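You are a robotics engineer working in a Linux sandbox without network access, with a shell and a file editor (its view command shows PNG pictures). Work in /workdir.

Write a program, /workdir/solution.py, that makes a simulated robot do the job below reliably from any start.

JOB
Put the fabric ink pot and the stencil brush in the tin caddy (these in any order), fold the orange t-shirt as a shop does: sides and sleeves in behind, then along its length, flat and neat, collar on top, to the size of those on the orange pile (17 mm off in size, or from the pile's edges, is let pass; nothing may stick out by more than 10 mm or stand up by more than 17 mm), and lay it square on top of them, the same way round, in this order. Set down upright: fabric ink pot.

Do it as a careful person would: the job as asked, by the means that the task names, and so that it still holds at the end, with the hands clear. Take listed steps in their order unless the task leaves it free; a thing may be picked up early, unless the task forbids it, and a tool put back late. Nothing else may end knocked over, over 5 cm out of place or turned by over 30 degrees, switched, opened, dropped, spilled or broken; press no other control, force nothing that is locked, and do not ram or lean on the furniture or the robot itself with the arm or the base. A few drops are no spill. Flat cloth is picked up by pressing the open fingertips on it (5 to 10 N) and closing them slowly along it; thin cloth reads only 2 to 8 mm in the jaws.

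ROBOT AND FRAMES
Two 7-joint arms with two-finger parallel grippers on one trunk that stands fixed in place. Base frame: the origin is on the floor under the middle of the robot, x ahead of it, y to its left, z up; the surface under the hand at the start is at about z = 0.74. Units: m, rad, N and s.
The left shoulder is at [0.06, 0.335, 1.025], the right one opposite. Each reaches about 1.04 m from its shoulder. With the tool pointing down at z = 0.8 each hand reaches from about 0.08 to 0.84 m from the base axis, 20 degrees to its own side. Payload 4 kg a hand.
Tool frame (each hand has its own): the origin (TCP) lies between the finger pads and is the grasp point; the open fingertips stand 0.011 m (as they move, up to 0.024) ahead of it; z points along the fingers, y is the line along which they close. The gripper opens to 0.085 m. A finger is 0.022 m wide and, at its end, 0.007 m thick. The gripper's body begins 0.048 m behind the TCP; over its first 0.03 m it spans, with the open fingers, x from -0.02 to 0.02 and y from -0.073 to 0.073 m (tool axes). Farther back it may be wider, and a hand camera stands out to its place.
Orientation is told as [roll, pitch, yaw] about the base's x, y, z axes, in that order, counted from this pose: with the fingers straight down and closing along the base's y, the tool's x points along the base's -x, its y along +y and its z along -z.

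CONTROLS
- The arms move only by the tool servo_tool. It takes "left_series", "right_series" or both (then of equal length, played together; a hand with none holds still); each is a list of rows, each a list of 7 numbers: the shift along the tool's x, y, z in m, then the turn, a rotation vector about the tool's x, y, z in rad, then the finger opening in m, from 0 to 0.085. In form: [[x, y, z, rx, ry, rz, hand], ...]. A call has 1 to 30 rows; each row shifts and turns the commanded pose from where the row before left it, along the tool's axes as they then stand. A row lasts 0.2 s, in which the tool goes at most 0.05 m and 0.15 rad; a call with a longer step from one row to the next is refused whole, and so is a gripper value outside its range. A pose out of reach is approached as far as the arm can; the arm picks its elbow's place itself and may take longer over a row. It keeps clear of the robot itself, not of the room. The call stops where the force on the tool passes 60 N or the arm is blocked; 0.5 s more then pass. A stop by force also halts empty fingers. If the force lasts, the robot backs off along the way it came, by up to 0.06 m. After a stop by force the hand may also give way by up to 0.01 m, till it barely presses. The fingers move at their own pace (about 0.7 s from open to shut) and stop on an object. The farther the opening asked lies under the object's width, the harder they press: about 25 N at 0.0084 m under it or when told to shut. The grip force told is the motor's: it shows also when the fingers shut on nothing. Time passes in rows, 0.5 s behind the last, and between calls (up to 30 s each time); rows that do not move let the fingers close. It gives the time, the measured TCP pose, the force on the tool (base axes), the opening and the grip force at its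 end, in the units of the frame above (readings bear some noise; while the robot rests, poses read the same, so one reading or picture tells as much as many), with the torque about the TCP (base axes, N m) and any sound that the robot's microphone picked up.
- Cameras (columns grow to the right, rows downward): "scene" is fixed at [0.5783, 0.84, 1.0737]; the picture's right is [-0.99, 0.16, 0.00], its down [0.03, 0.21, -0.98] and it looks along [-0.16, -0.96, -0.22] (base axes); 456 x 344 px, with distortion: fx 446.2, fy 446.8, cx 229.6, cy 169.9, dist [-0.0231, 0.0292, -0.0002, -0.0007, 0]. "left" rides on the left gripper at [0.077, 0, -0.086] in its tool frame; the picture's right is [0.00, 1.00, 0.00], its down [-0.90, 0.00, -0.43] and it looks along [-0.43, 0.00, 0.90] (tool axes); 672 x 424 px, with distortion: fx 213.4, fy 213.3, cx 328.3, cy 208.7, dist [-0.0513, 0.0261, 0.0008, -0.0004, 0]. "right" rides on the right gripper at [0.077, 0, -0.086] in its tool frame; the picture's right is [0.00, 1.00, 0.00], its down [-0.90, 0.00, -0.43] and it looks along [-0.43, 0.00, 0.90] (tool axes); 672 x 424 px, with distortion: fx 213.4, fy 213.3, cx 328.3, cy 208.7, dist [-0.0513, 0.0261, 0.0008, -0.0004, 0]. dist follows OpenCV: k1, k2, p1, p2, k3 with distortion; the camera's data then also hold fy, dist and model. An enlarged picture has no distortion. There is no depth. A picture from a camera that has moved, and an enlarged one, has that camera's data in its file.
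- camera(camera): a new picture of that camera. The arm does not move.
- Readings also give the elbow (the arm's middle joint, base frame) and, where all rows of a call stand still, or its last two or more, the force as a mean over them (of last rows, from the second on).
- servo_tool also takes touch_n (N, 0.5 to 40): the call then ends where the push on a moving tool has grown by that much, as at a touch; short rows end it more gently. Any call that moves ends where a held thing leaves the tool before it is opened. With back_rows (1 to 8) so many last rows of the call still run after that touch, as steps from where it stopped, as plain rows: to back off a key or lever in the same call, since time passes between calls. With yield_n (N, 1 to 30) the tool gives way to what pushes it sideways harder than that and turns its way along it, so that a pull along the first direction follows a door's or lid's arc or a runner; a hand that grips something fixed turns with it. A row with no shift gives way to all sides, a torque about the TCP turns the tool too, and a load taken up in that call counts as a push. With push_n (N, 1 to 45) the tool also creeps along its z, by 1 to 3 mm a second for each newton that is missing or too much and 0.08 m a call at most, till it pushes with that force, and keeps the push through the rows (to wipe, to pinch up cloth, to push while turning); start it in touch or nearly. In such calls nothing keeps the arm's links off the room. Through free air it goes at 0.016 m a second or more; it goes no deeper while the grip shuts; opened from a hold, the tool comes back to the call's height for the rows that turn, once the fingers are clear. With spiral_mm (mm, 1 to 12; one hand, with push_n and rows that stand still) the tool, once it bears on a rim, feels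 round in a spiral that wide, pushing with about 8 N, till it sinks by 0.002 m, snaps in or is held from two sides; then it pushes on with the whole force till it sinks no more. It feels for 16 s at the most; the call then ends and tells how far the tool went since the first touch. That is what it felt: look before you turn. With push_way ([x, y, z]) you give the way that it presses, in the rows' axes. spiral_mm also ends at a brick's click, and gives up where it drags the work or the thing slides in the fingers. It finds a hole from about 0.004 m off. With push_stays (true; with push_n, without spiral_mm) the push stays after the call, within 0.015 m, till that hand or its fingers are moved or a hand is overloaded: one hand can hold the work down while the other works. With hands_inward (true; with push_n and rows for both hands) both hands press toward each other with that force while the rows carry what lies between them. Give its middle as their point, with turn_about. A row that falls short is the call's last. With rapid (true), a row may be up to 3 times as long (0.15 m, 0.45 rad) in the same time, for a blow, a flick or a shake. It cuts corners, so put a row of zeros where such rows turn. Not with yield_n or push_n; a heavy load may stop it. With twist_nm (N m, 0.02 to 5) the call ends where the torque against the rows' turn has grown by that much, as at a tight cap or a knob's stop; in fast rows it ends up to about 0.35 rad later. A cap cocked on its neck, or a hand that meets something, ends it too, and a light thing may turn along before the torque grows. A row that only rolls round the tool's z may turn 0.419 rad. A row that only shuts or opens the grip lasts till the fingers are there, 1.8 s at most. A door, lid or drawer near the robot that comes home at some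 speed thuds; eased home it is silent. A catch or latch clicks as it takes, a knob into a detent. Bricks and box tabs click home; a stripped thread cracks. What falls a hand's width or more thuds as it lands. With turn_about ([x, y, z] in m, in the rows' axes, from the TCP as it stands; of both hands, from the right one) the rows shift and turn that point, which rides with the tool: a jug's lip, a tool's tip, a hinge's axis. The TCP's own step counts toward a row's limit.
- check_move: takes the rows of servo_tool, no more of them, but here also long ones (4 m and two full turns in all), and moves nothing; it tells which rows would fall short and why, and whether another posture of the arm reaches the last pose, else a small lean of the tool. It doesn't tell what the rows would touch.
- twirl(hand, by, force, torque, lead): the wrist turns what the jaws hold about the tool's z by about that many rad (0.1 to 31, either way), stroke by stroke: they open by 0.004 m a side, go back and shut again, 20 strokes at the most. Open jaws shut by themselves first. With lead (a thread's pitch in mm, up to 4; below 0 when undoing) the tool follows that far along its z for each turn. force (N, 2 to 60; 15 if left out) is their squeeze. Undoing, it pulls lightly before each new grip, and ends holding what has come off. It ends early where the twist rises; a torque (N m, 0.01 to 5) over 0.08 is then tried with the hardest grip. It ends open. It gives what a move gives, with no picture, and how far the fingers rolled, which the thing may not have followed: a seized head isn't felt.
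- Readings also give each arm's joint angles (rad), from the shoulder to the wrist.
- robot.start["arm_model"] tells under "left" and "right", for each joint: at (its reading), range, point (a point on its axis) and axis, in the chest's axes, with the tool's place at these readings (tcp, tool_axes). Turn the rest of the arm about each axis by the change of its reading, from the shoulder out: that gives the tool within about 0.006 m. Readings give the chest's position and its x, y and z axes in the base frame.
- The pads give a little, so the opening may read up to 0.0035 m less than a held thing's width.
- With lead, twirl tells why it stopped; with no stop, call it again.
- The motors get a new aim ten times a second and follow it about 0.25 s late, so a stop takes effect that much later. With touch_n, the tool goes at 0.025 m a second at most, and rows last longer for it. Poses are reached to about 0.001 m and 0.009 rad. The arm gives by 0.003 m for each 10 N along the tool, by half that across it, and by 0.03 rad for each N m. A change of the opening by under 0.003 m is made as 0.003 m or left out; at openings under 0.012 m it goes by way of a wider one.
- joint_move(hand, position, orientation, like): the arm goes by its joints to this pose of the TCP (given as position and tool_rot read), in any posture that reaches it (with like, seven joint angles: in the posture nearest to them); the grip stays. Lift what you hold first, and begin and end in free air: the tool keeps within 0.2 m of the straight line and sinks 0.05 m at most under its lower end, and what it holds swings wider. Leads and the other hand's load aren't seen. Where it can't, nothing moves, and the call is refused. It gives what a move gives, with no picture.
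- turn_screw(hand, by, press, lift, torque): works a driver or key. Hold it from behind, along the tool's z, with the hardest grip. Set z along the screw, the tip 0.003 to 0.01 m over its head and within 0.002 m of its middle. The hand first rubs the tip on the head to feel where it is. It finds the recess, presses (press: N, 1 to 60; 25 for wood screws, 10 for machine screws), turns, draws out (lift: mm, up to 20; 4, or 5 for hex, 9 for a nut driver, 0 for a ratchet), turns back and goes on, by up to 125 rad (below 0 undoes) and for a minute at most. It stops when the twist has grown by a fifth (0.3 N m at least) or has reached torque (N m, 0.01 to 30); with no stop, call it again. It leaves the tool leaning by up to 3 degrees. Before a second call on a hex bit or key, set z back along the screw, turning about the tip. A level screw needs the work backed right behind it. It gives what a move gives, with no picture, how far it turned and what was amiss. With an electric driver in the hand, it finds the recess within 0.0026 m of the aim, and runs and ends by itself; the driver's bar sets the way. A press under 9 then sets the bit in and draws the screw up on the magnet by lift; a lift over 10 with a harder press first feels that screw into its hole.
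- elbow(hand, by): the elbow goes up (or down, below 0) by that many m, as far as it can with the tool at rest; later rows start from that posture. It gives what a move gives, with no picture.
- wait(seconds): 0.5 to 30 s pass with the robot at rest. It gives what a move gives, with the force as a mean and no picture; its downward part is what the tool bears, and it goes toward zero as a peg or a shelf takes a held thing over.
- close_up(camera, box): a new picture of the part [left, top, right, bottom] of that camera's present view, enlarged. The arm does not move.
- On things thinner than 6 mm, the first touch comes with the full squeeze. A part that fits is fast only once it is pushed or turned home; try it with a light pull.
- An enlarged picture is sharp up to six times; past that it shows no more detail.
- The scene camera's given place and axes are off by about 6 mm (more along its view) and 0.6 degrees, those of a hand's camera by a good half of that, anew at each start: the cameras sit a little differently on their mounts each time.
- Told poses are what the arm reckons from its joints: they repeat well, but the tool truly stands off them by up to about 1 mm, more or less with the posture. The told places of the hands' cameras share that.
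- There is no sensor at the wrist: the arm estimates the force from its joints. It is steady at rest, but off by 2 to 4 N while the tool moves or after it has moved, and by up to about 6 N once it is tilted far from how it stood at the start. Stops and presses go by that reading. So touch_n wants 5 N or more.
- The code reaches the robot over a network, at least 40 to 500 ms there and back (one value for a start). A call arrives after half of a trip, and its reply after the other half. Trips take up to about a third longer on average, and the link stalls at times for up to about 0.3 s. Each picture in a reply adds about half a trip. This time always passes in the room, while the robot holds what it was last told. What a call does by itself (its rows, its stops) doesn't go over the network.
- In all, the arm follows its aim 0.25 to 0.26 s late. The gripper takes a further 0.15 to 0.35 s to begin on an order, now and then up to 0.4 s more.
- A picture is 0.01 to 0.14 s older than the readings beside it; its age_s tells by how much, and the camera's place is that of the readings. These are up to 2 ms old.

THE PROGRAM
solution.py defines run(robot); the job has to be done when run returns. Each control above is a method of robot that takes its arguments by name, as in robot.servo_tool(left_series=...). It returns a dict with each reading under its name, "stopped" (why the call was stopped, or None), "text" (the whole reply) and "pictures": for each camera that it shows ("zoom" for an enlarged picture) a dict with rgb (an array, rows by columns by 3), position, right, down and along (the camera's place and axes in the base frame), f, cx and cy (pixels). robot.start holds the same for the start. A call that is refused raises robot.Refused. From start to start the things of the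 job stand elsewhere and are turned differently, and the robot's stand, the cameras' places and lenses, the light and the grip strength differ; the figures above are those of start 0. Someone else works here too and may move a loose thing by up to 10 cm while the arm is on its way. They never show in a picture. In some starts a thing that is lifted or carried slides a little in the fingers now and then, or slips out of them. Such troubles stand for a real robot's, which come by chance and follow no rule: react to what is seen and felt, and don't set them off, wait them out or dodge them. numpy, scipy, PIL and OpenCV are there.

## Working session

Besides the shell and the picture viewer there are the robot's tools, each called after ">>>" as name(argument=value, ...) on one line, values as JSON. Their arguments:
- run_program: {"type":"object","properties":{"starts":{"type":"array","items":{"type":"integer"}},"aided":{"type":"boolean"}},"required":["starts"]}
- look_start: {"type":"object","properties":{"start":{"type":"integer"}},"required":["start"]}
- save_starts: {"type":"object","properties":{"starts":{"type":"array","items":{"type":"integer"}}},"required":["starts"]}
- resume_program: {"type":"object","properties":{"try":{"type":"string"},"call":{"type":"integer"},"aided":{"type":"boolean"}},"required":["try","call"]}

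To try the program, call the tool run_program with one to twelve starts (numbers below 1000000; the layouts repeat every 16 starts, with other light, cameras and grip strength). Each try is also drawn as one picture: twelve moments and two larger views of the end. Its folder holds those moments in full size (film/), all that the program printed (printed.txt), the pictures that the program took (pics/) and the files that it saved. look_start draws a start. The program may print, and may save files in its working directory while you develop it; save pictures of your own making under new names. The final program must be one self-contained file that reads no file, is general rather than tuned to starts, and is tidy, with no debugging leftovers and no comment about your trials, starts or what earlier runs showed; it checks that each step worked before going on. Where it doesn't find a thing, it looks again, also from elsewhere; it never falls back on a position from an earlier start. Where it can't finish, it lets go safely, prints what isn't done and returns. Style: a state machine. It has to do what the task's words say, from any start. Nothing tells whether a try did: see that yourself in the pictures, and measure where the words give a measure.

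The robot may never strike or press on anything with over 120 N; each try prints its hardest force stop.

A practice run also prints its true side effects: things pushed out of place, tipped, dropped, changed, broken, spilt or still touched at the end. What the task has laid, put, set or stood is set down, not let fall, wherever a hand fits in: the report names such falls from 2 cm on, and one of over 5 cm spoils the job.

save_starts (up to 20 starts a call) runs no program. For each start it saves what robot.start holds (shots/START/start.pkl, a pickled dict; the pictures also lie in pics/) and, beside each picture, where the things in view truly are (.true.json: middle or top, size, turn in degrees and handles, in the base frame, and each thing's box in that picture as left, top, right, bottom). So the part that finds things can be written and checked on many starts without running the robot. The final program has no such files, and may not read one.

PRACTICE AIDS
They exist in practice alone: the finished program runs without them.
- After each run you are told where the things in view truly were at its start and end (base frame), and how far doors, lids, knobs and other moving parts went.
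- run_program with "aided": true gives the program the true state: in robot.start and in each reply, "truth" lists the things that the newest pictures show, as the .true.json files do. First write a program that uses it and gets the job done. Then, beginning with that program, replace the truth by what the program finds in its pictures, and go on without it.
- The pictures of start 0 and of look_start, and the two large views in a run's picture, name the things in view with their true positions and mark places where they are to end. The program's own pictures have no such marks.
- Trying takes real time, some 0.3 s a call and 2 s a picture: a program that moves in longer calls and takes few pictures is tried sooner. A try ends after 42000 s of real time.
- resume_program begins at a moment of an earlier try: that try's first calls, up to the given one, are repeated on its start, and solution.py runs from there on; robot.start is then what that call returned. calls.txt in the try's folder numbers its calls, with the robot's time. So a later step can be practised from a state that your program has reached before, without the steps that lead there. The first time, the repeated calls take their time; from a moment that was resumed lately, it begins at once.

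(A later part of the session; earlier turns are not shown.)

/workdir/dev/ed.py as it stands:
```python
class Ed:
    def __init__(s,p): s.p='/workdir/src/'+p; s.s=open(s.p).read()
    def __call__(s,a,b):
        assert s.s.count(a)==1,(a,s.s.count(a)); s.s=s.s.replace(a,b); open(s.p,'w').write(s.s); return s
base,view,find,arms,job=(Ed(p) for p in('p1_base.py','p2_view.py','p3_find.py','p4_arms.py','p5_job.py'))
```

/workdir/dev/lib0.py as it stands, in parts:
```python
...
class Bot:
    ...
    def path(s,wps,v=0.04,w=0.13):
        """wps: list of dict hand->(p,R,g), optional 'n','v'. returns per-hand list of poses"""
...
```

View /workdir/tmp/m.png

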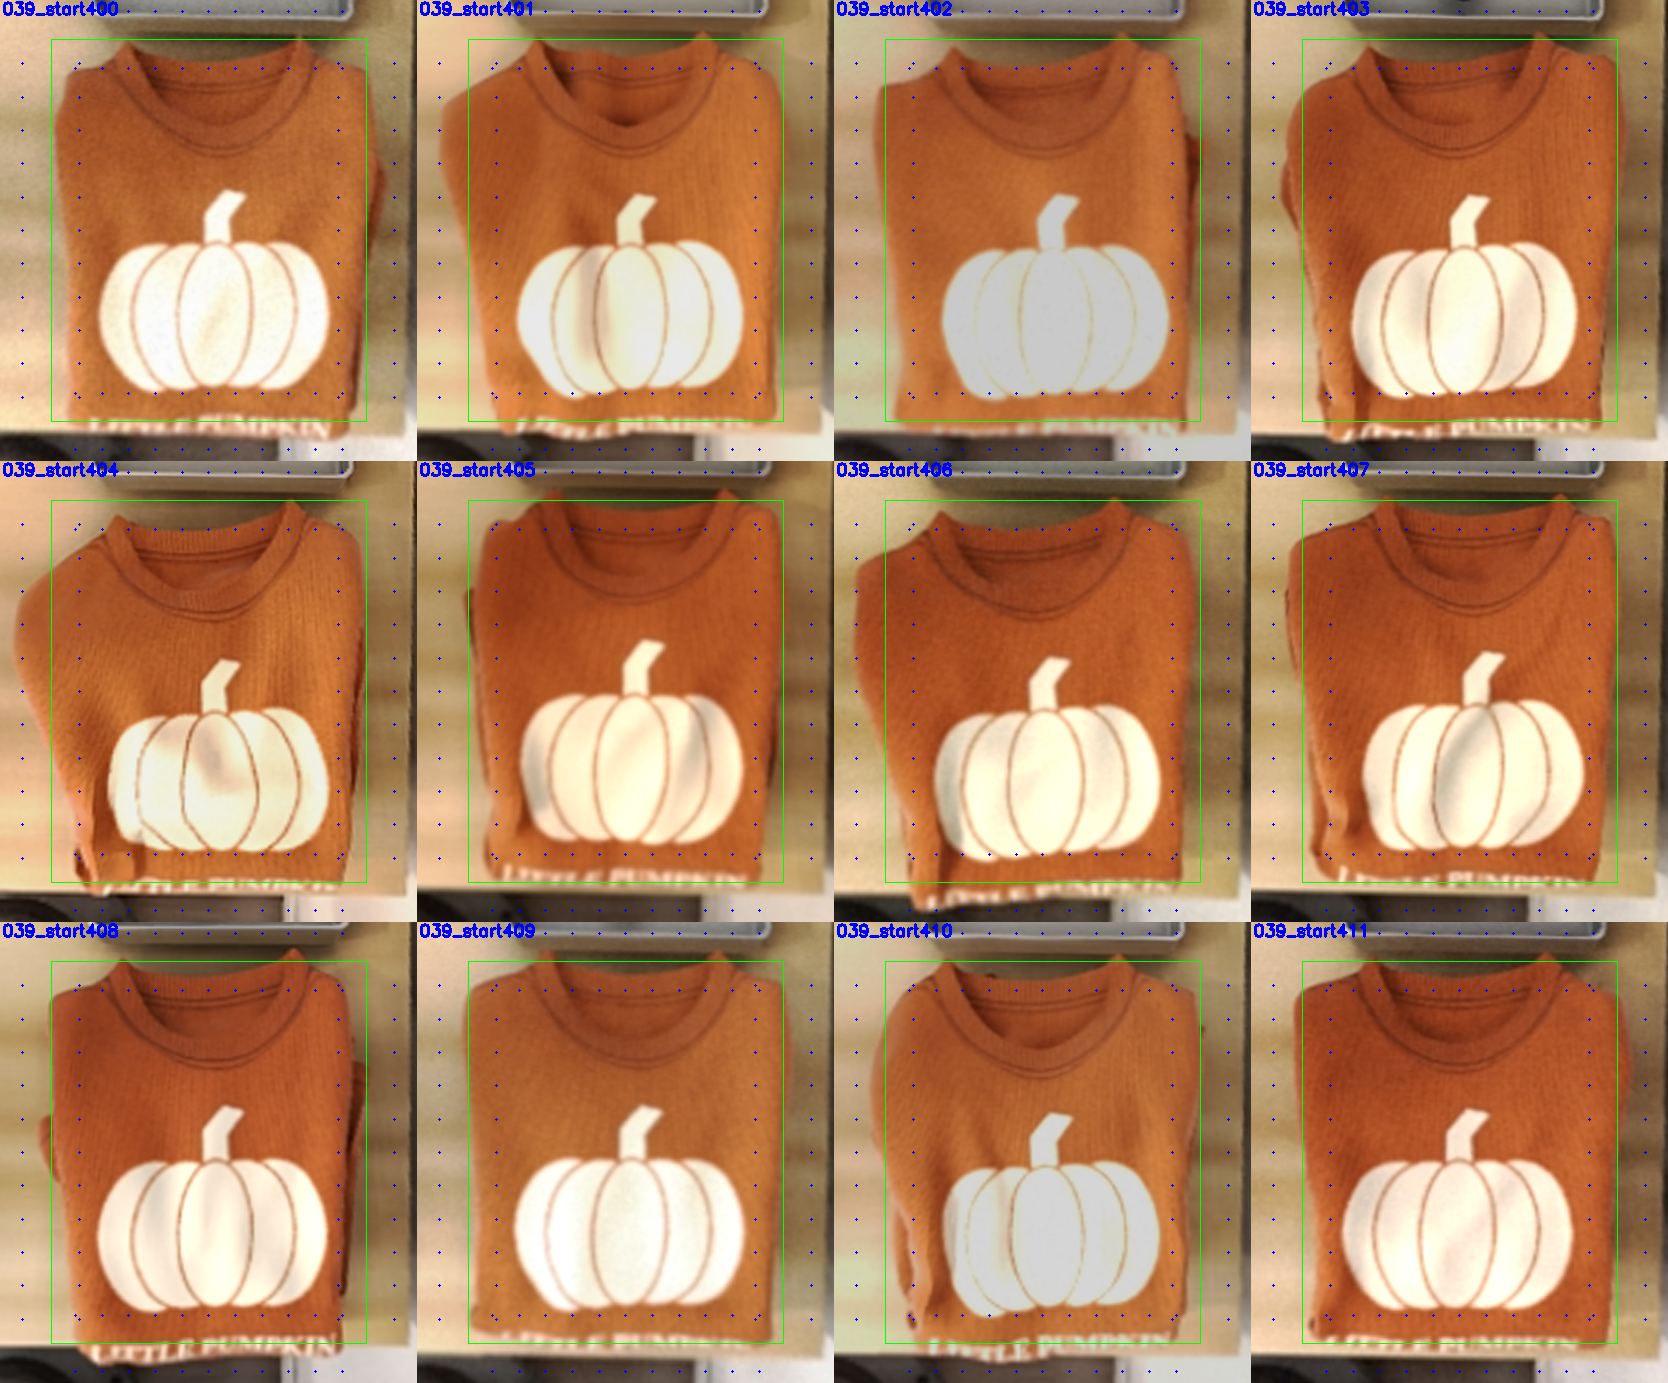

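```bash
cd /workdir; python3 - <<'E'
import sys; sys.path.insert(0,'dev')
from ed import *
job("FIRST_FOLD = (0.002, -0.01)  ","FIRST_FOLD = (0.005, -0.008) ")
job("STRIP = (0.003, -0.02)  ","STRIP = (0.008, -0.016) ")
E
cat dev/trk2.py; head -22 dev/x13.py; head -30 dev/x14.py; for r in 028 029 030 031; do python3 dev/trk2.py $r 1 | cut -c1-190; done
```

```text
# trk2.py RUN: shoulders, sleeve tips and hem corners from strip to packet
import sys,re,ast,glob,numpy as np; sys.path.insert(0,'/workdir/dev')
from ev import pile
def loc(p,x,y,a):
    a=np.radians(a); return (np.array(p)[...,:2]-[x,y])@np.array([[np.cos(a),-np.sin(a)],[np.sin(a),np.cos(a)]])*1e3
var=lambda d:(re.findall(r'VAR \d+ (.*)',open(d+'/log.txt').read()) or [''])[0]
for d in sorted(glob.glob(f'runs/{sys.argv[1]}_start*'),key=var):
    L=open(d+'/log.txt').read(); s=int(d.split('start')[1]); P=pile(s)
    print(d[5:],var(d),'strip',re.findall(r'measure_strip \S+ (\S+)',L),[tuple(round(float(v)*1e3,1) for v in x) for x in re.findall(r'PINCH \w+ (\S+) (\S+)',L)],'held',[tuple(round(float(v)*1e3,1) for v in x) for x in re.findall(r'HELD (\S+) (\S+)',L)][-1:],'o',[round(float(x)*1e3) for x in re.findall(r'= overhang (\S+)',L)])
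    k=lambda c,su,sv:c[np.argmax(c[:,:2]@[su,sv])]
    if len(sys.argv)>2:
      for tag,a,b,c in re.findall(r'TRACK (\w+) (\[\[.*?\]\]) (\[\[.*?\]\]) (\[\[.*?\]\])',L):
        a,b,c=(np.array(ast.literal_eval(x)) for x in(a,b,c)); n=b[0,1]
        print('    %-8s neck %4d %3d L %3d R %4d tipL %3d tipR %3d hem %3d %3d'%(tag,b[0,0],n,k(c,1,1)[1]-n,k(c,1,-1)[1]-n,a[3,1]-n,a[2,1]-n,a[0,1],a[1,1]))
    T=re.findall(r'TRUTH (lay\d|inspect) (.*)',L)
    for tag,t in T[:1]+T[-1:]:
        t=ast.literal_eval(t); c=loc(t['corners'],*P); b=loc(t['neck'],*P); a=loc(t['own_corners'],*P); n=b[1]
        print('    %-8s neck %4d %3d L %3d R %4d tipL %3d tipR %3d hem %3d %3d | W %3d far %3d %3d near %3d %3d u %3d %3d top %.3f'%(tag,b[0],n,k(c,1,1)[1]-n,k(c,1,-1)[1]-n,a[3,1]-n,a[2,1]-n,a[0,1],a[1,1],k(c,1,1)[1]-k(c,1,-1)[1],k(c,1,1)[1]-94.5,k(c,1,-1)[1]+94.5,k(c,-1,1)[1]-94.5,k(c,-1,-1)[1]+94.5,k(c,-1,1)[0]+114.5,k(c,-1,-1)[0]+114.5,t['top_z']))

# name, pinch leans, laid leans (no squeeze), spreads
VAR=[('A',(31,-3),(43,9),(0.046,-0.051)),('B',(28,-2),(43,9),(0.055,-0.051)),('C',(25,-8),(43,9),(0.050,-0.051))]; V=VAR[0]
K=[0]; _mh=middle_hold
def middle_hold(frame,z,tilt=0.0,squeeze=0.0,leans=None,**k):
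    SPREAD['left'],SPREAD['right']=V[3]
    if leans is None: leans=K[0]*np.array(V[1])+(1-K[0])*np.array(V[2])+np.array([260,-400])*squeeze
    return _mh(frame,z,tilt,squeeze,tuple(leans),**k)
_pm=Job.pinch_middle
def _p(s):
    K[0]=1; return _pm(s)
_p.__name__='pinch_middle'; Job.pinch_middle=_p
def _d(self):
    crease, pile = self.crease, self.pile.frame
    TRACK(self,'pinched',crease)
    way = ((crease.moved(-0.02), 0.066, 0), (crease.moved(-0.08), 0.11, 0), (crease.moved(-0.14, -0.003, 4), 0.12, 0),
           (pile.moved(0.022, 0.19, 102), 0.12, -5), (pile.moved(0.04, 0.11, 94), 0.125, -12),
           (pile.moved(0.04, 0.04, 84), 0.14, -18), (pile.moved(0.035, 0.0, 80), 0.155, -20),
           (pile.moved(0.03, -0.024, 78), 0.168, -21))
    S=[]
    for (frame,z,tilt),k in zip(way,(1,1,0.9,0.65,0.45,0.3,0.15,0.05)):
        K[0]=k; S.append(middle_hold(frame, TABLE_Z + z, tilt))

# name, closing rows, force, extra left lean in the first hang
VAR=[('a',3,8,0),('b',8,10,0),('c',3,8,15),('d',8,10,15)]; V=VAR[0]
MIDDLE_PINCH_READS=0.0069; SPREAD={'left':0.051,'right':-0.051}
K=[0]; D=[0]; _mh=middle_hold
def middle_hold(frame,z,tilt=0.0,squeeze=0.0,leans=None,**k):
    if leans is None: leans=np.array([43,9])-K[0]*np.array([10,8])+np.array([260+D[0]/SQUEEZE,-400])*squeeze
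    return _mh(frame,z,tilt,squeeze,tuple(leans),**k)
def _pinch(self, hold, height, opening, reads, force):
    arms, hands = self.arms, HANDS; rows=3
    if opening>0.06: rows,force=V[1:3]
    for wider in WIDER:
        def only(z, **more):
            return {**{hand: hold(z)[hand]._replace(opening=opening + wider) for hand in hands}, **more}
        arms.move(only(height + 0.04), only(height, step=0.02))
        arms.press(jaws(opening + wider, hands, rows=2), jaws(0.0, hands, rows=rows), force=force)
        hands = [hand for hand in hands if arms.width(hand) < reads-(0.0004 if wider and opening>0.06 else 0)]
        if not hands or wider == WIDER[-1]: break
        arms.press(jaws(opening + wider, hands, rows=4), force=force)
    if any(arms.width(hand) < 0.0025 for hand in hands):
        raise Trouble("the fingers do not catch all the layers of the cloth")
Job.pinch=_pinch
_pm=Job.pinch_middle
def _p(s):
    K[0]=1; return _pm(s)
_p.__name__='pinch_middle'; Job.pinch_middle=_p
def _d(self):
    crease, pile = self.crease, self.pile.frame
    TRACK(self,'pinched',crease)
    way = ((crease.moved(-0.02), 0.066, 0), (crease.moved(-0.08), 0.11, 0), (crease.moved(-0.14, -0.003, 4), 0.12, 0),
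028_start7 ('A', 0, 0.047, 0) strip ['0.4360x0.1645'] [(4.7, 5.2), (5.2, 4.4), (6.8, 8.1)] held [(6.0, 7.3)] o [8, 9]
    pinched  neck  203 -13 L  74 R  -54 tipL -75 tipR  73 hem  31 -34
    climbed  neck  137 -15 L  89 R  -69 tipL -57 tipR  72 hem  42 -46
    lay1     neck  108  -4 L 107 R  -97 tipL -30 tipR  45 hem  54 -26 | W 205 far   7  -8 near -16  21 u  14   9 top 0.826
    inspect  neck  108  -4 L 107 R  -98 tipL -30 tipR  45 hem  54 -26 | W 206 far   7  -9 near -16  13 u   3  -5 top 0.819
028_start1 ('A', 0, 0.047, 0) strip ['0.4326x0.1720'] [(4.1, 3.7), (4.4, 4.1), (7.5, 6.8)] held [(6.5, 6.1)] o [0, 7, 9, 2, 10, 8]
    pinched  neck  199 -10 L  86 R  -53 tipL -69 tipR  67 hem  42 -54
    climbed  neck  133 -14 L  91 R  -78 tipL -44 tipR  70 hem  81 -46
    lay1     neck  102 -16 L 108 R  -78 tipL -11 tipR  57 hem  74 -60 | W 187 far  -3  -1 near -16  11 u  13  16 top 0.827
    inspect  neck   98 -13 L 110 R  -79 tipL   0 tipR  51 hem  75 -68 | W 189 far   1   1 near -11  10 u   1   7 top 0.823
028_start4 ('A', 0, 0.047, 0) strip ['0.4383x0.1728'] [(4.8, 5.5), (5.3, 5.3), (8.4, 6.8)] held [(6.8, 6.4)] o [9, 0, 7, 2]
    pinched  neck  203  -6 L  73 R  -75 tipL -77 tipR  63 hem  43 -46
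    climbed  neck  133  -7 L  78 R  -77 tipL -66 tipR  68 hem  55 -60
    lay1     neck  110   4 L  97 R  -97 tipL -41 tipR  49 hem  55 -55 | W 195 far   6   0 near  -9   9 u  15  21 top 0.826
    inspect  neck  108  -3 L 107 R  -79 tipL -26 tipR  43 hem  51 -63 | W 187 far   8  10 near  -7  10 u   8  -2 top 0.816
028_start13 ('A', 0, 0.047, 0) strip ['0.4330x0.1734'] [(3.9, 5.1), (3.5, 3.9), (5.9, 5.5)] held [(4.3, 4.7)] o [6, 0]
    pinched  neck  200   5 L  75 R  -89 tipL -79 tipR  45 hem  54 -38
    climbed  neck  135  -3 L  89 R  -88 tipL -49 tipR  62 hem  77 -38
    lay1     neck  108   0 L  99 R  -89 tipL -23 tipR  37 hem 106 -42 | W 189 far   4   4 near  -5   9 u  20  22 top 0.828
    inspect  neck  108   0 L  99 R  -89 tipL -23 tipR  37 hem 107 -42 | W 189 far   4   4 near  -6  13 u   6   5 top 0.817
028_start5 ('B', 0.01, 0.041, 0) strip ['0.4374x0.1740'] [(4.4, 4.4), (4.0, 4.4), (7.2, 6.8)] held [(6.4, 4.8)] o [3, 4]
    pinched  neck  207   4 L  53 R  -77 tipL -81 tipR  59 hem  45 -35
    climbed  neck  137   4 L  83 R  -76 tipL -72 tipR  62 hem  62 -46
    lay1     neck  113  -2 L  98 R  -97 tipL -41 tipR  43 hem  44 -38 | W 196 far   0  -6 near -18  11 u  15  23 top 0.824
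    inspect  neck  113  -2 L  98 R  -98 tipL -42 tipR  43 hem  44 -38 | W 197 far   0  -7 near -14  10 u   5  13 top 0.818
028_start9 ('B', 0.01, 0.041, 0) strip ['0.4363x0.1777'] [(4.8, 3.5), (4.8, 3.8), (5.1, 7.0)] held [(4.5, 6.7)] o [0, 4]
    pinched  neck  197  -9 L  55 R  -79 tipL -67 tipR  59 hem  52 -48
    climbed  neck  138 -11 L 117 R  -75 tipL -34 tipR  64 hem  63 -51
    lay1     neck  104  -4 L  99 R  -89 tipL -20 tipR  52 hem  48 -48 | W 189 far   0   0 near -13   5 u  17  17 top 0.830
    inspect  neck  105  -4 L  99 R  -89 tipL -20 tipR  52 hem  48 -48 | W 189 far   0   0 near  -7   5 u   8   0 top 0.819
028_start11 ('B', 0.01, 0.041, 0) strip ['0.4338x0.1761'] [(4.8, 4.0), (4.0, 4.8), (7.2, 7.2)] held [(6.0, 6.8)] o [17, 0, 10, 8]
    pinched  neck  194   9 L  53 R  -85 tipL -82 tipR  50 hem  51 -40
    climbed  neck  132   4 L  86 R  -78 tipL -55 tipR  57 hem  75 -44
    lay1     neck  105  10 L 103 R  -98 tipL -31 tipR  38 hem  72 -62 | W 202 far  19   5 near -13   7 u  21  20 top 0.834
    inspect  neck  101  -3 L 107 R  -98 tipL -19 tipR  40 hem  65 -71 | W 206 far   9  -8 near -16   6 u   1   2 top 0.815
028_start2 ('B', 0.01, 0.041, 0) strip ['0.4359x0.1782'] [(3.6, 4.1), (4.4, 4.8), (6.5, 8.8)] held [(4.4, 7.1)] o [8, 1, 8, 9]
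    pinched  neck  196   1 L  50 R  -88 tipL -70 tipR  47 hem  50 -41
    climbed  neck  137 -21 L 126 R  -79 tipL -33 tipR  66 hem  61 -41
    lay1     neck  101 -11 L 105 R  -85 tipL -21 tipR  59 hem 104 -34 | W 191 far  -1  -3 near -10  13 u  18  18 top 0.828
    inspect  neck  101 -16 L 107 R  -86 tipL -15 tipR  47 hem 104 -48 | W 194 far  -4  -9 near -12   6 u  10   5 top 0.817
028_start3 ('C', 0, 0.047, 21) strip ['0.4367x0.1741'] [(4.5, 4.0), (5.1, 5.1), (6.4, 7.7)] held [(4.5, 7.2)] o [0, 10, 5, 12]
    pinched  neck  201  -8 L  82 R  -55 tipL -70 tipR  69 hem  39 -46
    climbed  neck  135  -4 L  70 R  -74 tipL -62 tipR  64 hem  49 -53
    lay1     neck  103  -2 L  78 R -103 tipL -33 tipR  23 hem  48 -104 | W 182 far -18 -12 near -14   7 u  17  17 top 0.833
    inspect  neck  101   0 L  78 R -106 tipL -12 tipR  21 hem  75 -88 | W 185 far -15 -12 near -14   9 u  10  -1 top 0.823
028_start0 ('C', 0, 0.047, 21) strip ['0.4223x0.1699'] [(5.8, 3.6), (4.7, 4.7), (7.6, 6.5)] held [(6.8, 3.6)] o [0, 3]
    pinched  neck  180  -7 L  78 R  -86 tipL -71 tipR  70 hem  78 -22
    climbed  neck  124 -16 L 150 R  -50 tipL -62 tipR  69 hem 111  -7
    lay1     neck   68   2 L  81 R -104 tipL -70 tipR  30 hem  74 -18 | W 185 far  -9  -6 near -18  16 u  21  14 top 0.835
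    inspect  neck   68   2 L  81 R -104 tipL -70 tipR  30 hem  74 -18 | W 185 far  -9  -6 near -14  15 u  10  -6 top 0.829
028_start6 ('C', 0, 0.047, 21) strip ['0.4352x0.1792'] [(4.4, 3.6), (5.2, 4.8), (6.8, 7.2)] held [(4.4, 6.4)] o [0, 16, 2, 8]
    pinched  neck  204  -1 L  87 R  -76 tipL -67 tipR  57 hem  51 -40
    climbed  neck  137 -12 L  88 R  -77 tipL -36 tipR  59 hem  55 -47
    lay1     neck  100 -20 L  86 R  -93 tipL  -4 tipR  36 hem  42 -58 | W 180 far -28 -20 near -10   6 u  24  22 top 0.825
    inspect  neck  107  -7 L  99 R  -97 tipL -14 tipR  29 hem  58 -52 | W 197 far  -3 -11 near -16   6 u   7  10 top 0.819
028_start10 ('C', 0, 0.047, 21) strip ['0.4392x0.1754'] [(4.9, 5.2), (4.3, 4.9), (6.8, 7.9)] held [(5.9, 7.2)] o [0, 15, 0, 8]
    pinched  neck  202  -9 L  72 R  -87 tipL -72 tipR  66 hem  46 -46
    climbed  neck  135  -4 L  81 R  -82 tipL -62 tipR  60 hem  49 -51
    lay1     neck  103 -16 L  81 R  -94 tipL -46 tipR  41 hem  14 -72 | W 175 far -30 -17 near -13   8 u  18  14 top 0.833
    inspect  neck  102  -6 L  88 R  -95 tipL -34 tipR  39 hem  28 -68 | W 183 far -13  -8 near -13  12 u   9  -1 top 0.817
029_start6 ('A', (31, -3), (43, 9), (0.046, -0.051)) strip ['0.4370x0.1867'] [(4.0, 3.6), (6.4, 4.8), (6.0, 7.6)] held [(4.4, 6.4)] o [5, 8]
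    pinched  neck  203 -12 L  97 R  -77 tipL -47 tipR  66 hem  49 -41
    climbed  neck  134 -12 L  98 R  -77 tipL -37 tipR  65 hem  54 -51
    lay1     neck  104 -11 L 107 R  -96 tipL  -5 tipR  45 hem 104 -66 | W 203 far   0 -14 near  -2   2 u  25  14 top 0.826
    inspect  neck  104 -12 L 107 R  -96 tipL  -5 tipR  46 hem 104 -66 | W 203 far   0 -15 near  -4   7 u  15  -4 top 0.823
029_start3 ('A', (31, -3), (43, 9), (0.046, -0.051)) strip ['0.4362x0.1831'] [(4.8, 4.5), (4.8, 3.5), (7.7, 7.2)] held [(4.8, 6.7)] o [0, 19, 5, 10]
    pinched  neck  203 -15 L  91 R  -54 tipL -54 tipR  70 hem  46 -47
    climbed  neck  134 -26 L  95 R  -72 tipL  -6 tipR  70 hem  50 -86
    lay1     neck  109 -25 L 108 R  -92 tipL  21 tipR  56 hem  37 -62 | W 200 far -12 -23 near  -6   7 u  23  11 top 0.829
    inspect  neck  110 -12 L 108 R  -95 tipL  21 tipR  51 hem  48 -50 | W 203 far   0 -14 near  -6   0 u  11   1 top 0.813
029_start11 ('A', (31, -3), (43, 9), (0.046, -0.051)) strip ['0.4373x0.1770'] [(3.6, 3.6), (4.0, 5.2), (7.2, 7.6)] held [(6.0, 6.8)] o [0, 11, 7, 5]
    pinched  neck  198  -7 L  78 R  -81 tipL  -8 tipR  63 hem  42 -37
    climbed  neck  133 -18 L  81 R  -83 tipL  -2 tipR  66 hem  48 -57
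    lay1     neck  104 -13 L  97 R  -94 tipL  17 tipR  48 hem  60 -45 | W 191 far -11 -14 near -10   9 u  17  16 top 0.828
    inspect  neck  107   0 L  98 R  -99 tipL   0 tipR  41 hem  69 -35 | W 198 far   3  -5 near  -8  11 u  12  -1 top 0.815
029_start0 ('A', (31, -3), (43, 9), (0.046, -0.051)) strip ['0.4382x0.1812'] [(4.3, 5.8), (4.3, 5.0), (7.2, 8.6)] held [(6.5, 7.9)] o [0, 17, 0, 7]
    pinched  neck  203 -11 L  88 R  -76 tipL -59 tipR  52 hem  20 -41
    climbed  neck  132  -5 L  82 R  -81 tipL -38 tipR  47 hem  24 -42
    lay1     neck  106 -20 L  83 R  -87 tipL  -2 tipR  42 hem  -3 -45 | W 171 far -31 -14 near   0   8 u  26  17 top 0.834
    inspect  neck  109  -3 L  87 R  -96 tipL  -5 tipR  37 hem   7 -41 | W 183 far -11  -6 near  -2   7 u  12   0 top 0.818
029_start1 ('B', (28, -2), (43, 9), (0.055, -0.051)) strip ['0.4353x0.1744'] [(4.4, 5.1), (3.7, 5.1), (7.1, 8.2)] held [(4.8, 7.5)] o [7, 19, 16, 12]
    pinched  neck  199 -11 L  85 R  -84 tipL -64 tipR  55 hem  35 -43
    climbed  neck  133 -11 L  97 R  -84 tipL -46 tipR  58 hem  54 -56
    lay1     neck  106 -11 L 109 R -105 tipL  -6 tipR  37 hem  56 -70 | W 214 far   2 -22 near  -8  11 u  17  16 top 0.828
    inspect  neck  107   0 L 110 R -107 tipL   0 tipR  37 hem  65 -61 | W 218 far  14 -14 near  -5   7 u   8   1 top 0.817
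029_start5 ('B', (28, -2), (43, 9), (0.055, -0.051)) strip ['0.4397x0.1794'] [(4.0, 4.0), (4.8, 3.6), (8.0, 7.6)] held [(7.2, 6.4)] o [12, 6]
    pinched  neck  202  13 L  78 R  -85 tipL -75 tipR  51 hem  62 -39
    climbed  neck  132   6 L  81 R  -86 tipL -62 tipR  53 hem  70 -45
    lay1     neck  105   8 L  86 R -107 tipL -40 tipR  10 hem  48 -86 | W 194 far   0  -5 near  -7   5 u  18  14 top 0.834
    inspect  neck  105   8 L  87 R -108 tipL -39 tipR  10 hem  48 -86 | W 196 far   0  -6 near -13  10 u  -1   1 top 0.817
029_start7 ('B', (28, -2), (43, 9), (0.055, -0.051)) strip ['0.4355x0.1801'] [(5.2, 4.7), (4.7, 5.2), (8.1, 7.5)] held [(6.8, 6.5)] o [9, 5]
    pinched  neck  207  11 L  80 R  -87 tipL -73 tipR  47 hem  50 -42
    climbed  neck  133   7 L  81 R  -87 tipL -67 tipR  51 hem  58 -49
    lay1     neck  110  10 L  87 R -108 tipL -53 tipR   3 hem  45 -62 | W 196 far   2  -4 near -11   9 u  14  18 top 0.832
    inspect  neck  110   9 L  88 R -107 tipL -52 tipR   4 hem  45 -62 | W 196 far   2  -4 near -10   9 u   0   2 top 0.818
029_start13 ('B', (28, -2), (43, 9), (0.055, -0.051)) strip ['0.4343x0.1830'] [(4.3, 5.5), (3.9, 3.9), (7.0, 7.4)] held [(5.9, 7.0)] o [1, 7]
    pinched  neck  202  -5 L  93 R  -75 tipL -50 tipR  57 hem  49 -40
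    climbed  neck  136 -11 L  98 R  -75 tipL -33 tipR  60 hem  42 -41
    lay1     neck  107  -7 L  99 R  -88 tipL -11 tipR  32 hem  31 -43 | W 188 far  -3  -2 near   0   4 u  26  14 top 0.824
    inspect  neck  107  -7 L 104 R  -88 tipL -11 tipR  32 hem  31 -43 | W 193 far   1  -2 near  -1   1 u  14   2 top 0.812
029_start4 ('C', (25, -8), (43, 9), (0.05, -0.051)) strip ['0.4357x0.1810'] [(5.3, 3.5), (4.8, 5.3), (6.8, 6.4)] held [(5.3, 5.9)] o [8, 12]
    pinched  neck  203   3 L  84 R  -96 tipL -57 tipR  51 hem  48 -23
    climbed  neck  132  -1 L  96 R  -96 tipL -46 tipR  49 hem  62 -24
    lay1     neck  107  -3 L  98 R  -99 tipL -15 tipR  29 hem  72 -28 | W 198 far   0  -9 near  -4  13 u  22   9 top 0.823
    inspect  neck  107  -3 L 105 R  -99 tipL -15 tipR  29 hem  72 -28 | W 205 far   7  -9 near -11   4 u   6   2 top 0.821
029_start2 ('C', (25, -8), (43, 9), (0.05, -0.051)) strip ['0.4372x0.1843'] [(4.4, 4.1), (4.8, 5.6), (7.1, 7.7)] held [(4.8, 7.1)] o [0, 21, 0, 10]
    pinched  neck  196 -11 L  88 R  -88 tipL -52 tipR  62 hem  47 -46
    climbed  neck  138 -24 L 119 R  -88 tipL -21 tipR  65 hem  50 -53
    lay1     neck   96 -22 L 116 R  -96 tipL  -2 tipR  45 hem  60 -69 | W 212 far   0 -24 near  -8   6 u  19  21 top 0.830
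    inspect  neck   97 -13 L 106 R  -88 tipL   3 tipR  44 hem  82 -58 | W 195 far  -2  -8 near  -7   4 u   5   9 top 0.816
029_start10 ('C', (25, -8), (43, 9), (0.05, -0.051)) strip ['0.4378x0.1849'] [(4.0, 4.9), (4.0, 4.9), (6.5, 7.9)] held [(4.9, 7.2)] o [0, 19, 3, 10]
    pinched  neck  201  -3 L  75 R  -98 tipL -62 tipR  49 hem  44 -46
    climbed  neck  135 -10 L  87 R  -97 tipL -47 tipR  46 hem  57 -61
    lay1     neck  104 -11 L  89 R -107 tipL -37 tipR   3 hem  22 -77 | W 196 far -17 -24 near -15   1 u  16   9 top 0.832
    inspect  neck  105   3 L  92 R -109 tipL -34 tipR -10 hem  43 -63 | W 201 far   0 -12 near -14   3 u   4  -5 top 0.818
029_start9 ('C', (25, -8), (43, 9), (0.05, -0.051)) strip ['0.4355x0.1840'] [(4.8, 4.5), (4.8, 4.5), (7.7, 7.0)] held [(7.0, 6.7)] o [0, 14, 2, 0]
    pinched  neck  201  -5 L  97 R  -75 tipL -49 tipR  65 hem  40 -37
    climbed  neck  134  -8 L  96 R  -76 tipL -43 tipR  63 hem  45 -42
    lay1     neck   99 -14 L  96 R  -95 tipL -24 tipR  38 hem  21 -51 | W 191 far -13 -15 near   0   2 u  21  16 top 0.827
    inspect  neck   95   3 L  94 R  -93 tipL -26 tipR  24 hem  34 -43 | W 187 far   2   4 near  -9  -1 u   0   9 top 0.818
030_start4 ('a', 3, 8, 0) strip ['0.4340x0.1782'] [(3.5, 6.4), (4.8, 5.3), (7.3, 8.4)] held [(6.4, 7.7)] o [5, 4]
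    pinched  neck  198   5 L  80 R  -84 tipL -71 tipR  43 hem  59 -44
    climbed  neck  131  12 L  80 R  -89 tipL -72 tipR  45 hem  82 -35
    lay1     neck  101  10 L  86 R  -98 tipL -45 tipR  31 hem  59 -37 | W 184 far   1   6 near -12   9 u  13  15 top 0.832
    inspect  neck   99   9 L  89 R  -98 tipL -36 tipR  15 hem  46 -33 | W 187 far   3   5 near -10   4 u   0   0 top 0.820
030_start9 ('a', 3, 8, 0) strip ['0.4359x0.1807'] [(3.8, 3.5), (4.8, 4.5), (7.7, 7.0)] held [(6.7, 6.7)] o [1, 0]
    pinched  neck  183  21 L  55 R  -86 tipL -87 tipR  27 hem  62 -38
    climbed  neck  129  18 L  87 R  -89 tipL -60 tipR  37 hem  68 -44
    lay1     neck   94  16 L  96 R -107 tipL -50 tipR  15 hem  52 -41 | W 204 far  18   2 near -12   9 u  13  15 top 0.836
    inspect  neck   82  25 L  91 R -109 tipL -47 tipR   4 hem  42 -35 | W 200 far  22  10 near -20   3 u -12   6 top 0.818
030_start0 ('a', 3, 8, 0) strip ['0.4347x0.1813'] [(4.7, 4.7), (5.0, 4.3), (7.6, 8.3)] held [(7.2, 7.6)] o [3, 11]
    pinched  neck  193  -2 L  88 R  -86 tipL -62 tipR  51 hem  69 -56
    climbed  neck  131  -4 L  96 R  -87 tipL -45 tipR  54 hem  86 -56
    lay1     neck   99  -5 L 106 R  -97 tipL -26 tipR  33 hem  52 -60 | W 204 far   6  -9 near -10   8 u  14  18 top 0.835
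    inspect  neck   96   9 L 100 R -109 tipL -28 tipR  23 hem  44 -45 | W 210 far  15  -6 near -12   5 u -10   0 top 0.816
030_start10 ('b', 8, 10, 0) strip ['0.4380x0.1853'] [(3.6, 5.2), (4.9, 4.0), (8.5, 8.8)] held [(7.6, 7.9)] o [10, 5]
    pinched  neck  200   8 L  80 R  -95 tipL -72 tipR  41 hem  59 -49
    climbed  neck  138   2 L  81 R  -81 tipL -61 tipR  42 hem  54 -70
    lay1     neck  106   6 L  88 R -108 tipL -34 tipR   8 hem  50 -77 | W 196 far   0  -8 near  -6   2 u  19  15 top 0.828
    inspect  neck  104   2 L  90 R -105 tipL -24 tipR  10 hem  39 -76 | W 195 far  -2  -9 near  -2   6 u  10  -5 top 0.816
030_start5 ('b', 8, 10, 0) strip ['0.4350x0.1813'] [(4.4, 4.0), (4.0, 4.4), (8.0, 8.4)] held [(6.8, 7.2)] o [16, 6]
    pinched  neck  199   8 L  79 R  -84 tipL -74 tipR  42 hem  63 -35
    climbed  neck  128  17 L  89 R  -86 tipL -65 tipR  32 hem  92 -20
    lay1     neck  106  19 L  88 R -117 tipL -48 tipR   6 hem  67 -27 | W 206 far  12  -4 near  -5   9 u  21  12 top 0.833
    inspect  neck   97   9 L  94 R -114 tipL -33 tipR  -1 hem  63 -33 | W 209 far   9 -11 near -10   5 u  -1   4 top 0.820
030_start1 ('b', 8, 10, 0) strip ['0.4331x0.1778'] [(4.4, 4.1), (4.4, 4.4), (8.5, 8.2)] held [(7.1, 7.1)] o [0, 13]
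    pinched  neck  192 -14 L  78 R  -78 tipL -56 tipR  63 hem  51 -39
    climbed  neck  136 -17 L  79 R  -79 tipL -14 tipR  64 hem  54 -48
    lay1     neck   97 -14 L  99 R  -95 tipL   7 tipR  46 hem  45 -48 | W 194 far -10 -15 near -12   2 u  12  21 top 0.834
    inspect  neck   96  -5 L  99 R  -98 tipL   8 tipR  37 hem  58 -40 | W 197 far  -1 -10 near  -8   1 u   0   2 top 0.816
030_start6 ('c', 3, 8, 15) strip ['0.4371x0.1850'] [(4.8, 3.6), (4.0, 5.2), (7.2, 6.8)] held [(4.8, 6.8)] o [3, 13]
    pinched  neck  201   2 L  77 R -100 tipL -63 tipR  42 hem  68 -42
    climbed  neck  132  -3 L  96 R  -93 tipL -44 tipR  44 hem  64 -59
    lay1     neck  112  -3 L  95 R -106 tipL -13 tipR  28 hem  60 -66 | W 201 far  -3 -16 near  -4   3 u  23  13 top 0.832
    inspect  neck  113   8 L  88 R -109 tipL  -5 tipR  20 hem  76 -60 | W 197 far   1  -7 near  -7   0 u   5   1 top 0.816
030_start11 ('c', 3, 8, 15) strip ['0.4328x0.1858'] [(4.4, 4.0), (4.4, 4.0), (6.8, 7.6)] held [(6.0, 7.2)] o [3, 0]
    pinched  neck  184  13 L  44 R  -80 tipL -53 tipR  36 hem  62 -54
    climbed  neck  130   5 L 111 R  -79 tipL -25 tipR  44 hem  82 -45
    lay1     neck  100  18 L 104 R  -93 tipL -15 tipR   9 hem  49 -47 | W 197 far  28  19 near -14   0 u  17  16 top 0.830
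    inspect  neck   97  14 L 101 R  -99 tipL -13 tipR   6 hem  37 -48 | W 200 far  21   9 near -14  -3 u   3   4 top 0.826
030_start2 ('c', 3, 8, 15) strip ['0.4371x0.1822'] [(6.0, 4.1), (5.6, 4.4), (7.1, 7.7)] held [(6.0, 6.8)] o [0, 11]
    pinched  neck  190   8 L  70 R  -96 tipL -71 tipR  46 hem  56 -39
    climbed  neck  131 -13 L 117 R  -94 tipL -43 tipR  55 hem  71 -42
    lay1     neck   92 -14 L  98 R  -91 tipL -22 tipR  31 hem  65 -37 | W 189 far -11 -11 near  -4  11 u  26  12 top 0.832
    inspect  neck   88   0 L  95 R  -97 tipL -18 tipR  22 hem  68 -25 | W 192 far   0  -3 near  -9   7 u   5  -5 top 0.820
030_start13 ('d', 8, 10, 15) strip ['0.4317x0.1843'] [(5.1, 5.1), (3.5, 3.9)] held [] o []
030_start3 ('d', 8, 10, 15) strip ['0.4317x0.1808'] [(4.8, 5.6), (3.5, 6.7), (7.7, 8.8)] held [(6.1, 7.2)] o [0, 7]
    pinched  neck  193  -5 L  77 R  -88 tipL -64 tipR  55 hem  58 -53
    climbed  neck  129 -11 L 116 R  -88 tipL -56 tipR  56 hem  60 -71
    lay1     neck   97  -6 L  96 R  -97 tipL -35 tipR  44 hem  45 -67 | W 193 far  -5  -9 near  -5  14 u  17  12 top 0.829
    inspect  neck   98   0 L  96 R  -97 tipL -31 tipR  41 hem  40 -50 | W 193 far   0  -4 near -12   9 u  -1  -3 top 0.814
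030_start7 ('d', 8, 10, 15) strip ['0.4357x0.1781'] [(4.7, 3.6), (3.9, 5.2), (7.5, 7.5)] held [(6.5, 6.8)] o [13, 2]
    pinched  neck  201   7 L  86 R  -86 tipL -75 tipR  52 hem  42 -43
    climbed  neck  133  -2 L  90 R  -84 tipL -56 tipR  56 hem  64 -45
    lay1     neck  108   1 L  90 R  -89 tipL -36 tipR  28 hem  46 -49 | W 179 far  -3   5 near -12  10 u  15  14 top 0.831
    inspect  neck  105  -7 L  89 R  -89 tipL -17 tipR  22 hem  38 -54 | W 178 far -13  -3 near -11   7 u   2  -8 top 0.819
031_start9 ('a', 260) strip ['0.4335x0.1815'] [(3.5, 3.5), (3.5, 5.1), (8.0, 9.0)] held [(7.0, 7.7)] o [0, 4]
    pinched  neck  200  -3 L  88 R  -86 tipL -62 tipR  64 hem  52 -35
    lay1     neck  105  -7 L  89 R  -87 tipL   6 tipR  48 hem  43 -34 | W 176 far -13  -1 near -10   9 u  16   9 top 0.829
    inspect  neck  105  -7 L  89 R  -87 tipL   6 tipR  48 hem  44 -34 | W 176 far -13  -1 near -11   5 u   3   2 top 0.817
031_start0 ('a', 260) strip ['0.4381x0.1761'] [(3.6, 3.6), (7.2, 7.9), (7.6, 8.3)] held [(6.8, 7.9)] o [4, 0]
    pinched  neck  203  -5 L  79 R  -53 tipL -73 tipR  63 hem  41 -53
    lay1     neck  108   4 L  97 R  -88 tipL -36 tipR  33 hem  50 -47 | W 186 far   6   9 near -11   5 u  14  18 top 0.831
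    inspect  neck  108   4 L  97 R  -88 tipL -36 tipR  33 hem  50 -47 | W 186 far   6   9 near -10   8 u   0  -3 top 0.820
031_start6 ('a', 260) strip ['0.4302x0.1784'] [(3.6, 6.0), (4.4, 3.6), (6.4, 8.4)] held [(5.6, 8.0)] o [0, 1]
    pinched  neck  200  -8 L  79 R  -54 tipL -70 tipR  69 hem  57 -52
    lay1     neck  100  -2 L  87 R  -93 tipL -11 tipR  41 hem  52 -56 | W 181 far -10  -2 near -14   9 u  13  15 top 0.829
    inspect  neck  100  -2 L  88 R  -94 tipL -11 tipR  42 hem  53 -56 | W 183 far  -9  -3 near -17   7 u   2   3 top 0.816
031_start11 ('a', 260) strip ['0.4357x0.1819'] [(3.6, 6.8), (7.2, 7.6), (8.0, 7.6)] held [(6.8, 6.8)] o [3, 2]
    pinched  neck  199   6 L  82 R  -86 tipL -66 tipR  46 hem  51 -48
    lay1     neck  102   0 L  96 R  -97 tipL -31 tipR  36 hem  56 -59 | W 194 far   1  -3 near  -6   5 u  17  14 top 0.832
    inspect  neck  102   0 L  96 R  -97 tipL -32 tipR  35 hem  56 -59 | W 194 far   1  -3 near -11   2 u  -1   0 top 0.817
031_start4 ('a', 260) strip ['0.4362x0.1767'] [(3.3, 7.3), (7.7, 7.3), (7.7, 7.7)] held [(6.8, 7.3)] o [4, 3]
    pinched  neck  200  -6 L  87 R  -76 tipL -64 tipR  56 hem  48 -37
    lay1     neck  104  -2 L  98 R  -95 tipL -30 tipR  34 hem  46 -51 | W 194 far   0  -4 near -10  17 u  14  14 top 0.831
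    inspect  neck  104  -3 L  99 R  -95 tipL -29 tipR  35 hem  46 -51 | W 195 far   0  -5 near  -8  10 u   3   0 top 0.817
031_start2 ('a', 260) strip ['0.4389x0.1832'] [(3.6, 6.5), (3.6, 6.8), (6.8, 7.7)] held [(6.5, 7.1)] o [1, 0]
    pinched  neck  195  10 L  86 R  -86 tipL -70 tipR  54 hem  58 -34
    lay1     neck   97   5 L  83 R  -95 tipL -38 tipR   6 hem  65 -40 | W 178 far  -6   4 near  -2   5 u  19  17 top 0.832
    inspect  neck   98   5 L  83 R  -96 tipL -38 tipR   6 hem  65 -40 | W 179 far  -6   3 near  -9   8 u   0  -4 top 0.819
031_start5 ('b', 1400) strip ['0.4357x0.1775'] [(3.6, 4.0), (5.2, 4.4), (8.4, 7.2)] held [(7.2, 6.8)] o [3, 4]
    pinched  neck  198   5 L  78 R  -87 tipL -76 tipR  53 hem  49 -55
    lay1     neck  106  -5 L  95 R  -95 tipL -19 tipR  39 hem  45 -54 | W 190 far  -5  -7 near  -6  10 u  18  19 top 0.830
    inspect  neck  106  -5 L  96 R  -95 tipL -19 tipR  40 hem  45 -54 | W 191 far  -4  -7 near  -4   9 u  12   1 top 0.819
031_start10 ('b', 1400) strip ['0.4379x0.1820'] [(3.6, 3.6), (3.6, 3.6), (5.9, 7.2)] held [(5.6, 6.5)] o [0, 1]
    pinched  neck  199   0 L  78 R  -85 tipL -73 tipR  50 hem  47 -40
    lay1     neck  101  -1 L  87 R  -94 tipL -47 tipR  40 hem  26 -62 | W 181 far  -9  -2 near -13   3 u  14  11 top 0.831
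    inspect  neck  101  -1 L  88 R  -94 tipL -47 tipR  40 hem  26 -62 | W 182 far  -8  -2 near  -6   4 u  10  -7 top 0.816
031_start1 ('b', 1400) strip ['0.4344x0.1757'] [(6.5, 6.5), (6.1, 6.8), (6.5, 8.5)] held [(5.4, 7.5)] o [0, 12, 5, 6]
    pinched  neck  202  -1 L  78 R  -84 tipL -73 tipR  57 hem  45 -49
    lay1     neck  107  -8 L  87 R  -96 tipL -33 tipR  29 hem  38 -65 | W 183 far -16 -11 near  -3  12 u  19  11 top 0.827
    inspect  neck  110   1 L  89 R  -98 tipL -30 tipR  29 hem  46 -58 | W 187 far  -4  -3 near  -5   4 u   4   1 top 0.815
031_start7 ('b', 1400) strip ['0.4315x0.1716'] [(3.6, 3.9), (3.6, 7.5), (7.3, 7.5)] held [(6.5, 7.3)] o [15, 3, 14, 10]
    pinched  neck  199  -2 L  55 R  -86 tipL -77 tipR  62 hem  45 -58
    lay1     neck  100   2 L  89 R  -98 tipL -26 tipR  39 hem  58 -33 | W 188 far  -2  -2 near  -7  10 u  22  13 top 0.831
    inspect  neck  101  -3 L 112 R  -98 tipL -19 tipR  40 hem  52 -46 | W 211 far  14  -8 near -13   8 u   0  -8 top 0.819
031_start13 ('b', 1400) strip ['0.4339x0.1738'] [(3.5, 3.5), (7.4, 3.9), (9.0, 7.0)] held [(7.0, 6.6)] o [0, 6]
    pinched  neck  200  -3 L  87 R  -85 tipL -62 tipR  62 hem  55 -33
    lay1     neck  104  -2 L  85 R  -96 tipL -37 tipR  40 hem  50 -23 | W 182 far -12  -5 near  -7   9 u  20  16 top 0.823
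    inspect  neck  104  -2 L  86 R  -97 tipL -37 tipR  40 hem  50 -23 | W 184 far -11  -6 near  -6   7 u   9  -2 top 0.817
031_start3 ('b', 1400) strip ['0.4341x0.1784'] [(6.4, 7.2), (6.7, 4.5), (7.7, 7.7)] held [(6.7, 7.2)] o [0, 10, 2, 4]
    pinched  neck  198   5 L  77 R  -86 tipL -73 tipR  50 hem  52 -49
    lay1     neck  100  -5 L  86 R  -95 tipL -43 tipR  35 hem  40 -71 | W 182 far -13  -7 near  -6   7 u  19  13 top 0.829
    inspect  neck  102   2 L  84 R  -98 tipL -39 tipR  29 hem  48 -63 | W 183 far  -7  -2 near  -6   2 u   0   4 top 0.815
```

```bash
cd /workdir; grep -n "measure_stack" runs/039_start410/log.txt; sed -n '/STATE draw_onto_pile/,$p' runs/039_start410/log.txt | cut -c1-130 | head -26; sed -n '/STATE release/,/STATE inspect/p' runs/039_start405/log.txt | cut -c1-100; ls runs/039_start410/pics | grep png | tr '\n' ' '; ls runs/039_start410/film
```

```text
29:    = measure_stack (0.5361,-0.4104,0.9) 0.2165x0.1881 top 0.780
STATE draw_onto_pile call=84 real=916
  [85] t=223.9 servo_tool   
       l [ 0.5052 -0.4134  0.917 ] F [-0.5, -1.8, -1.4] w 0.0067 el [0.29 0.01 1.18] q [ 1.   1.2 -0.8  0.7  1.5  1.  -1.7]
       r [ 0.6134 -0.436   0.9231] F [0.7, -0.2, -1.9] w 0.007 el [ 0.32 -0.35  1.36] q [-0.   0.7 -0.1  1.4  0.5  1.1 -0.5]
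STATE turn_onto_pile call=85 real=1037
  [86] t=229.9 servo_tool   
       l [ 0.4384 -0.3483  0.8231] F [-0.1, -1.6, -0.6] w 0.0067 el [0.41 0.15 1.17] q [ 0.5  1.2 -1.   1.4  1.7  0.5 -0.5]
       r [ 0.4398 -0.4593  0.8226] F [0.3, -0.6, 1.5] w 0.0067 el [ 0.24 -0.37  1.4 ] q [-0.2  0.4  0.1  2.3  0.   0.1 -1.3]
STATE release call=86 real=1173
  [87] t=233.1 servo_tool   
       l [ 0.447  -0.3247  0.8263] F [-0.1, -0.8, 0.2] w 0.02 el [0.42 0.17 1.17] q [ 0.4  1.2 -1.1  1.4  1.5  0.5 -0.3]
       r [ 0.4509 -0.4769  0.8278] F [1.5, -1.6, -0.8] w 0.0204 el [ 0.27 -0.29  1.39] q [ 0.2  0.5  0.5  2.2  0.3  0.3 -1.7]
  [88] t=234.2 servo_tool  {'push_n': 10} 
       l [ 0.4481 -0.3303  0.8205] F [-0.9, -0.9, 1.2] w 0.02 el [0.42 0.17 1.16] q [ 0.4  1.2 -1.1  1.4  1.5  0.5 -0.3]
       r [ 0.4523 -0.4799  0.8203] F [1.0, -1.8, -1.1] w 0.0204 el [ 0.28 -0.29  1.38] q [ 0.2  0.5  0.5  2.2  0.3  0.2 -1.7]
  [89] t=235.6 servo_tool   
       l [ 0.4472 -0.3251  0.8838] F [0.5, -0.2, -0.9] w 0.02 el [0.42 0.18 1.19] q [ 0.4  1.2 -1.2  1.4  1.4  0.6 -0.2]
       r [ 0.45   -0.4763  0.8841] F [0.1, -1.0, -0.1] w 0.02 el [ 0.21 -0.3   1.42] q [ 0.2  0.4  0.5  2.1  0.3  0.4 -1.7]
STATE inspect call=89 real=1277
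  [90] t=235.6 close_up scene  
  [91] t=238.8 servo_tool   
       l [0.4874 0.0482 0.9854] F [-0.5, -1.9, -0.5] w 0.0847 el [0.38 0.47 1.25] q [-0.4  1.  -1.6  1.6  0.8  1.2  0.4]
       r [ 0.5355 -0.3424  1.0077] F [1.6, -0.9, -1.2] w 0.0851 el [ 0.23 -0.3   1.41] q [ 0.2  0.4  0.3  1.4 -0.   1.3 -1.5]
  [92] t=242.4 servo_tool   
       r [ 0.4684 -0.4109  1.0572] F [0.9, -0.5, 0.4] w 0.0851 el [ 0.14 -0.35  1.44] q [-0.2  0.2  0.   1.6 -0.   1.2  0.2]
  [93] t=242.4 camera right  
STATE release call=86 real=1304
  [87] t=243.0 servo_tool   
       l [ 0.448  -0.3261  0.8281] F [-1.9, -1.7, -0.4] w 0.0204 el [0.42 0.17 1.18] q [ 0.4  1.2 -1
       r [ 0.4516 -0.4786  0.8299] F [3.0, -1.4, -0.9] w 0.0196 el [ 0.27 -0.29  1.39] q [ 0.2  0.5 
  [88] t=244.1 servo_tool  {'push_n': 10} 
       l [ 0.4494 -0.3322  0.8219] F [-0.8, -0.5, -2.4] w 0.0204 el [0.42 0.16 1.17] q [ 0.5  1.2 -1
       r [ 0.4528 -0.4819  0.8225] F [2.4, -0.1, 0.3] w 0.0196 el [ 0.28 -0.3   1.38] q [ 0.2  0.5  
  [89] t=245.7 servo_tool   
       l [ 0.4486 -0.3271  0.8859] F [-1.0, 1.1, -0.5] w 0.0204 el [0.41 0.18 1.2 ] q [ 0.4  1.2 -1.
       r [ 0.4515 -0.4782  0.8862] F [2.9, -0.5, -2.4] w 0.0196 el [ 0.21 -0.3   1.42] q [ 0.2  0.4 
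STATE inspect call=89 real=1383
000_left.png 000_right.png 000_scene.png 005_left.png 006_right.png 010_right.png 013_right.png 016_right.png 018_right.png 020_right.png 024_left.png 025_right.png 031_right.png 033_right.png 040_right.png 048_right.png 052_left.png 053_right.png 058_right.png 060_right.png 067_right.png 074_right.png 078_right.png 092_right.png 102_right.png 117_zoom.png 121_right.png 00_0s.png
01_23s.png
02_34s.png
03_54s.png
04_74s.png
05_86s.png
06_106s.png
07_121s.png
08_158s.png
09_190s.png
10_218s.png
11_243s.png
```

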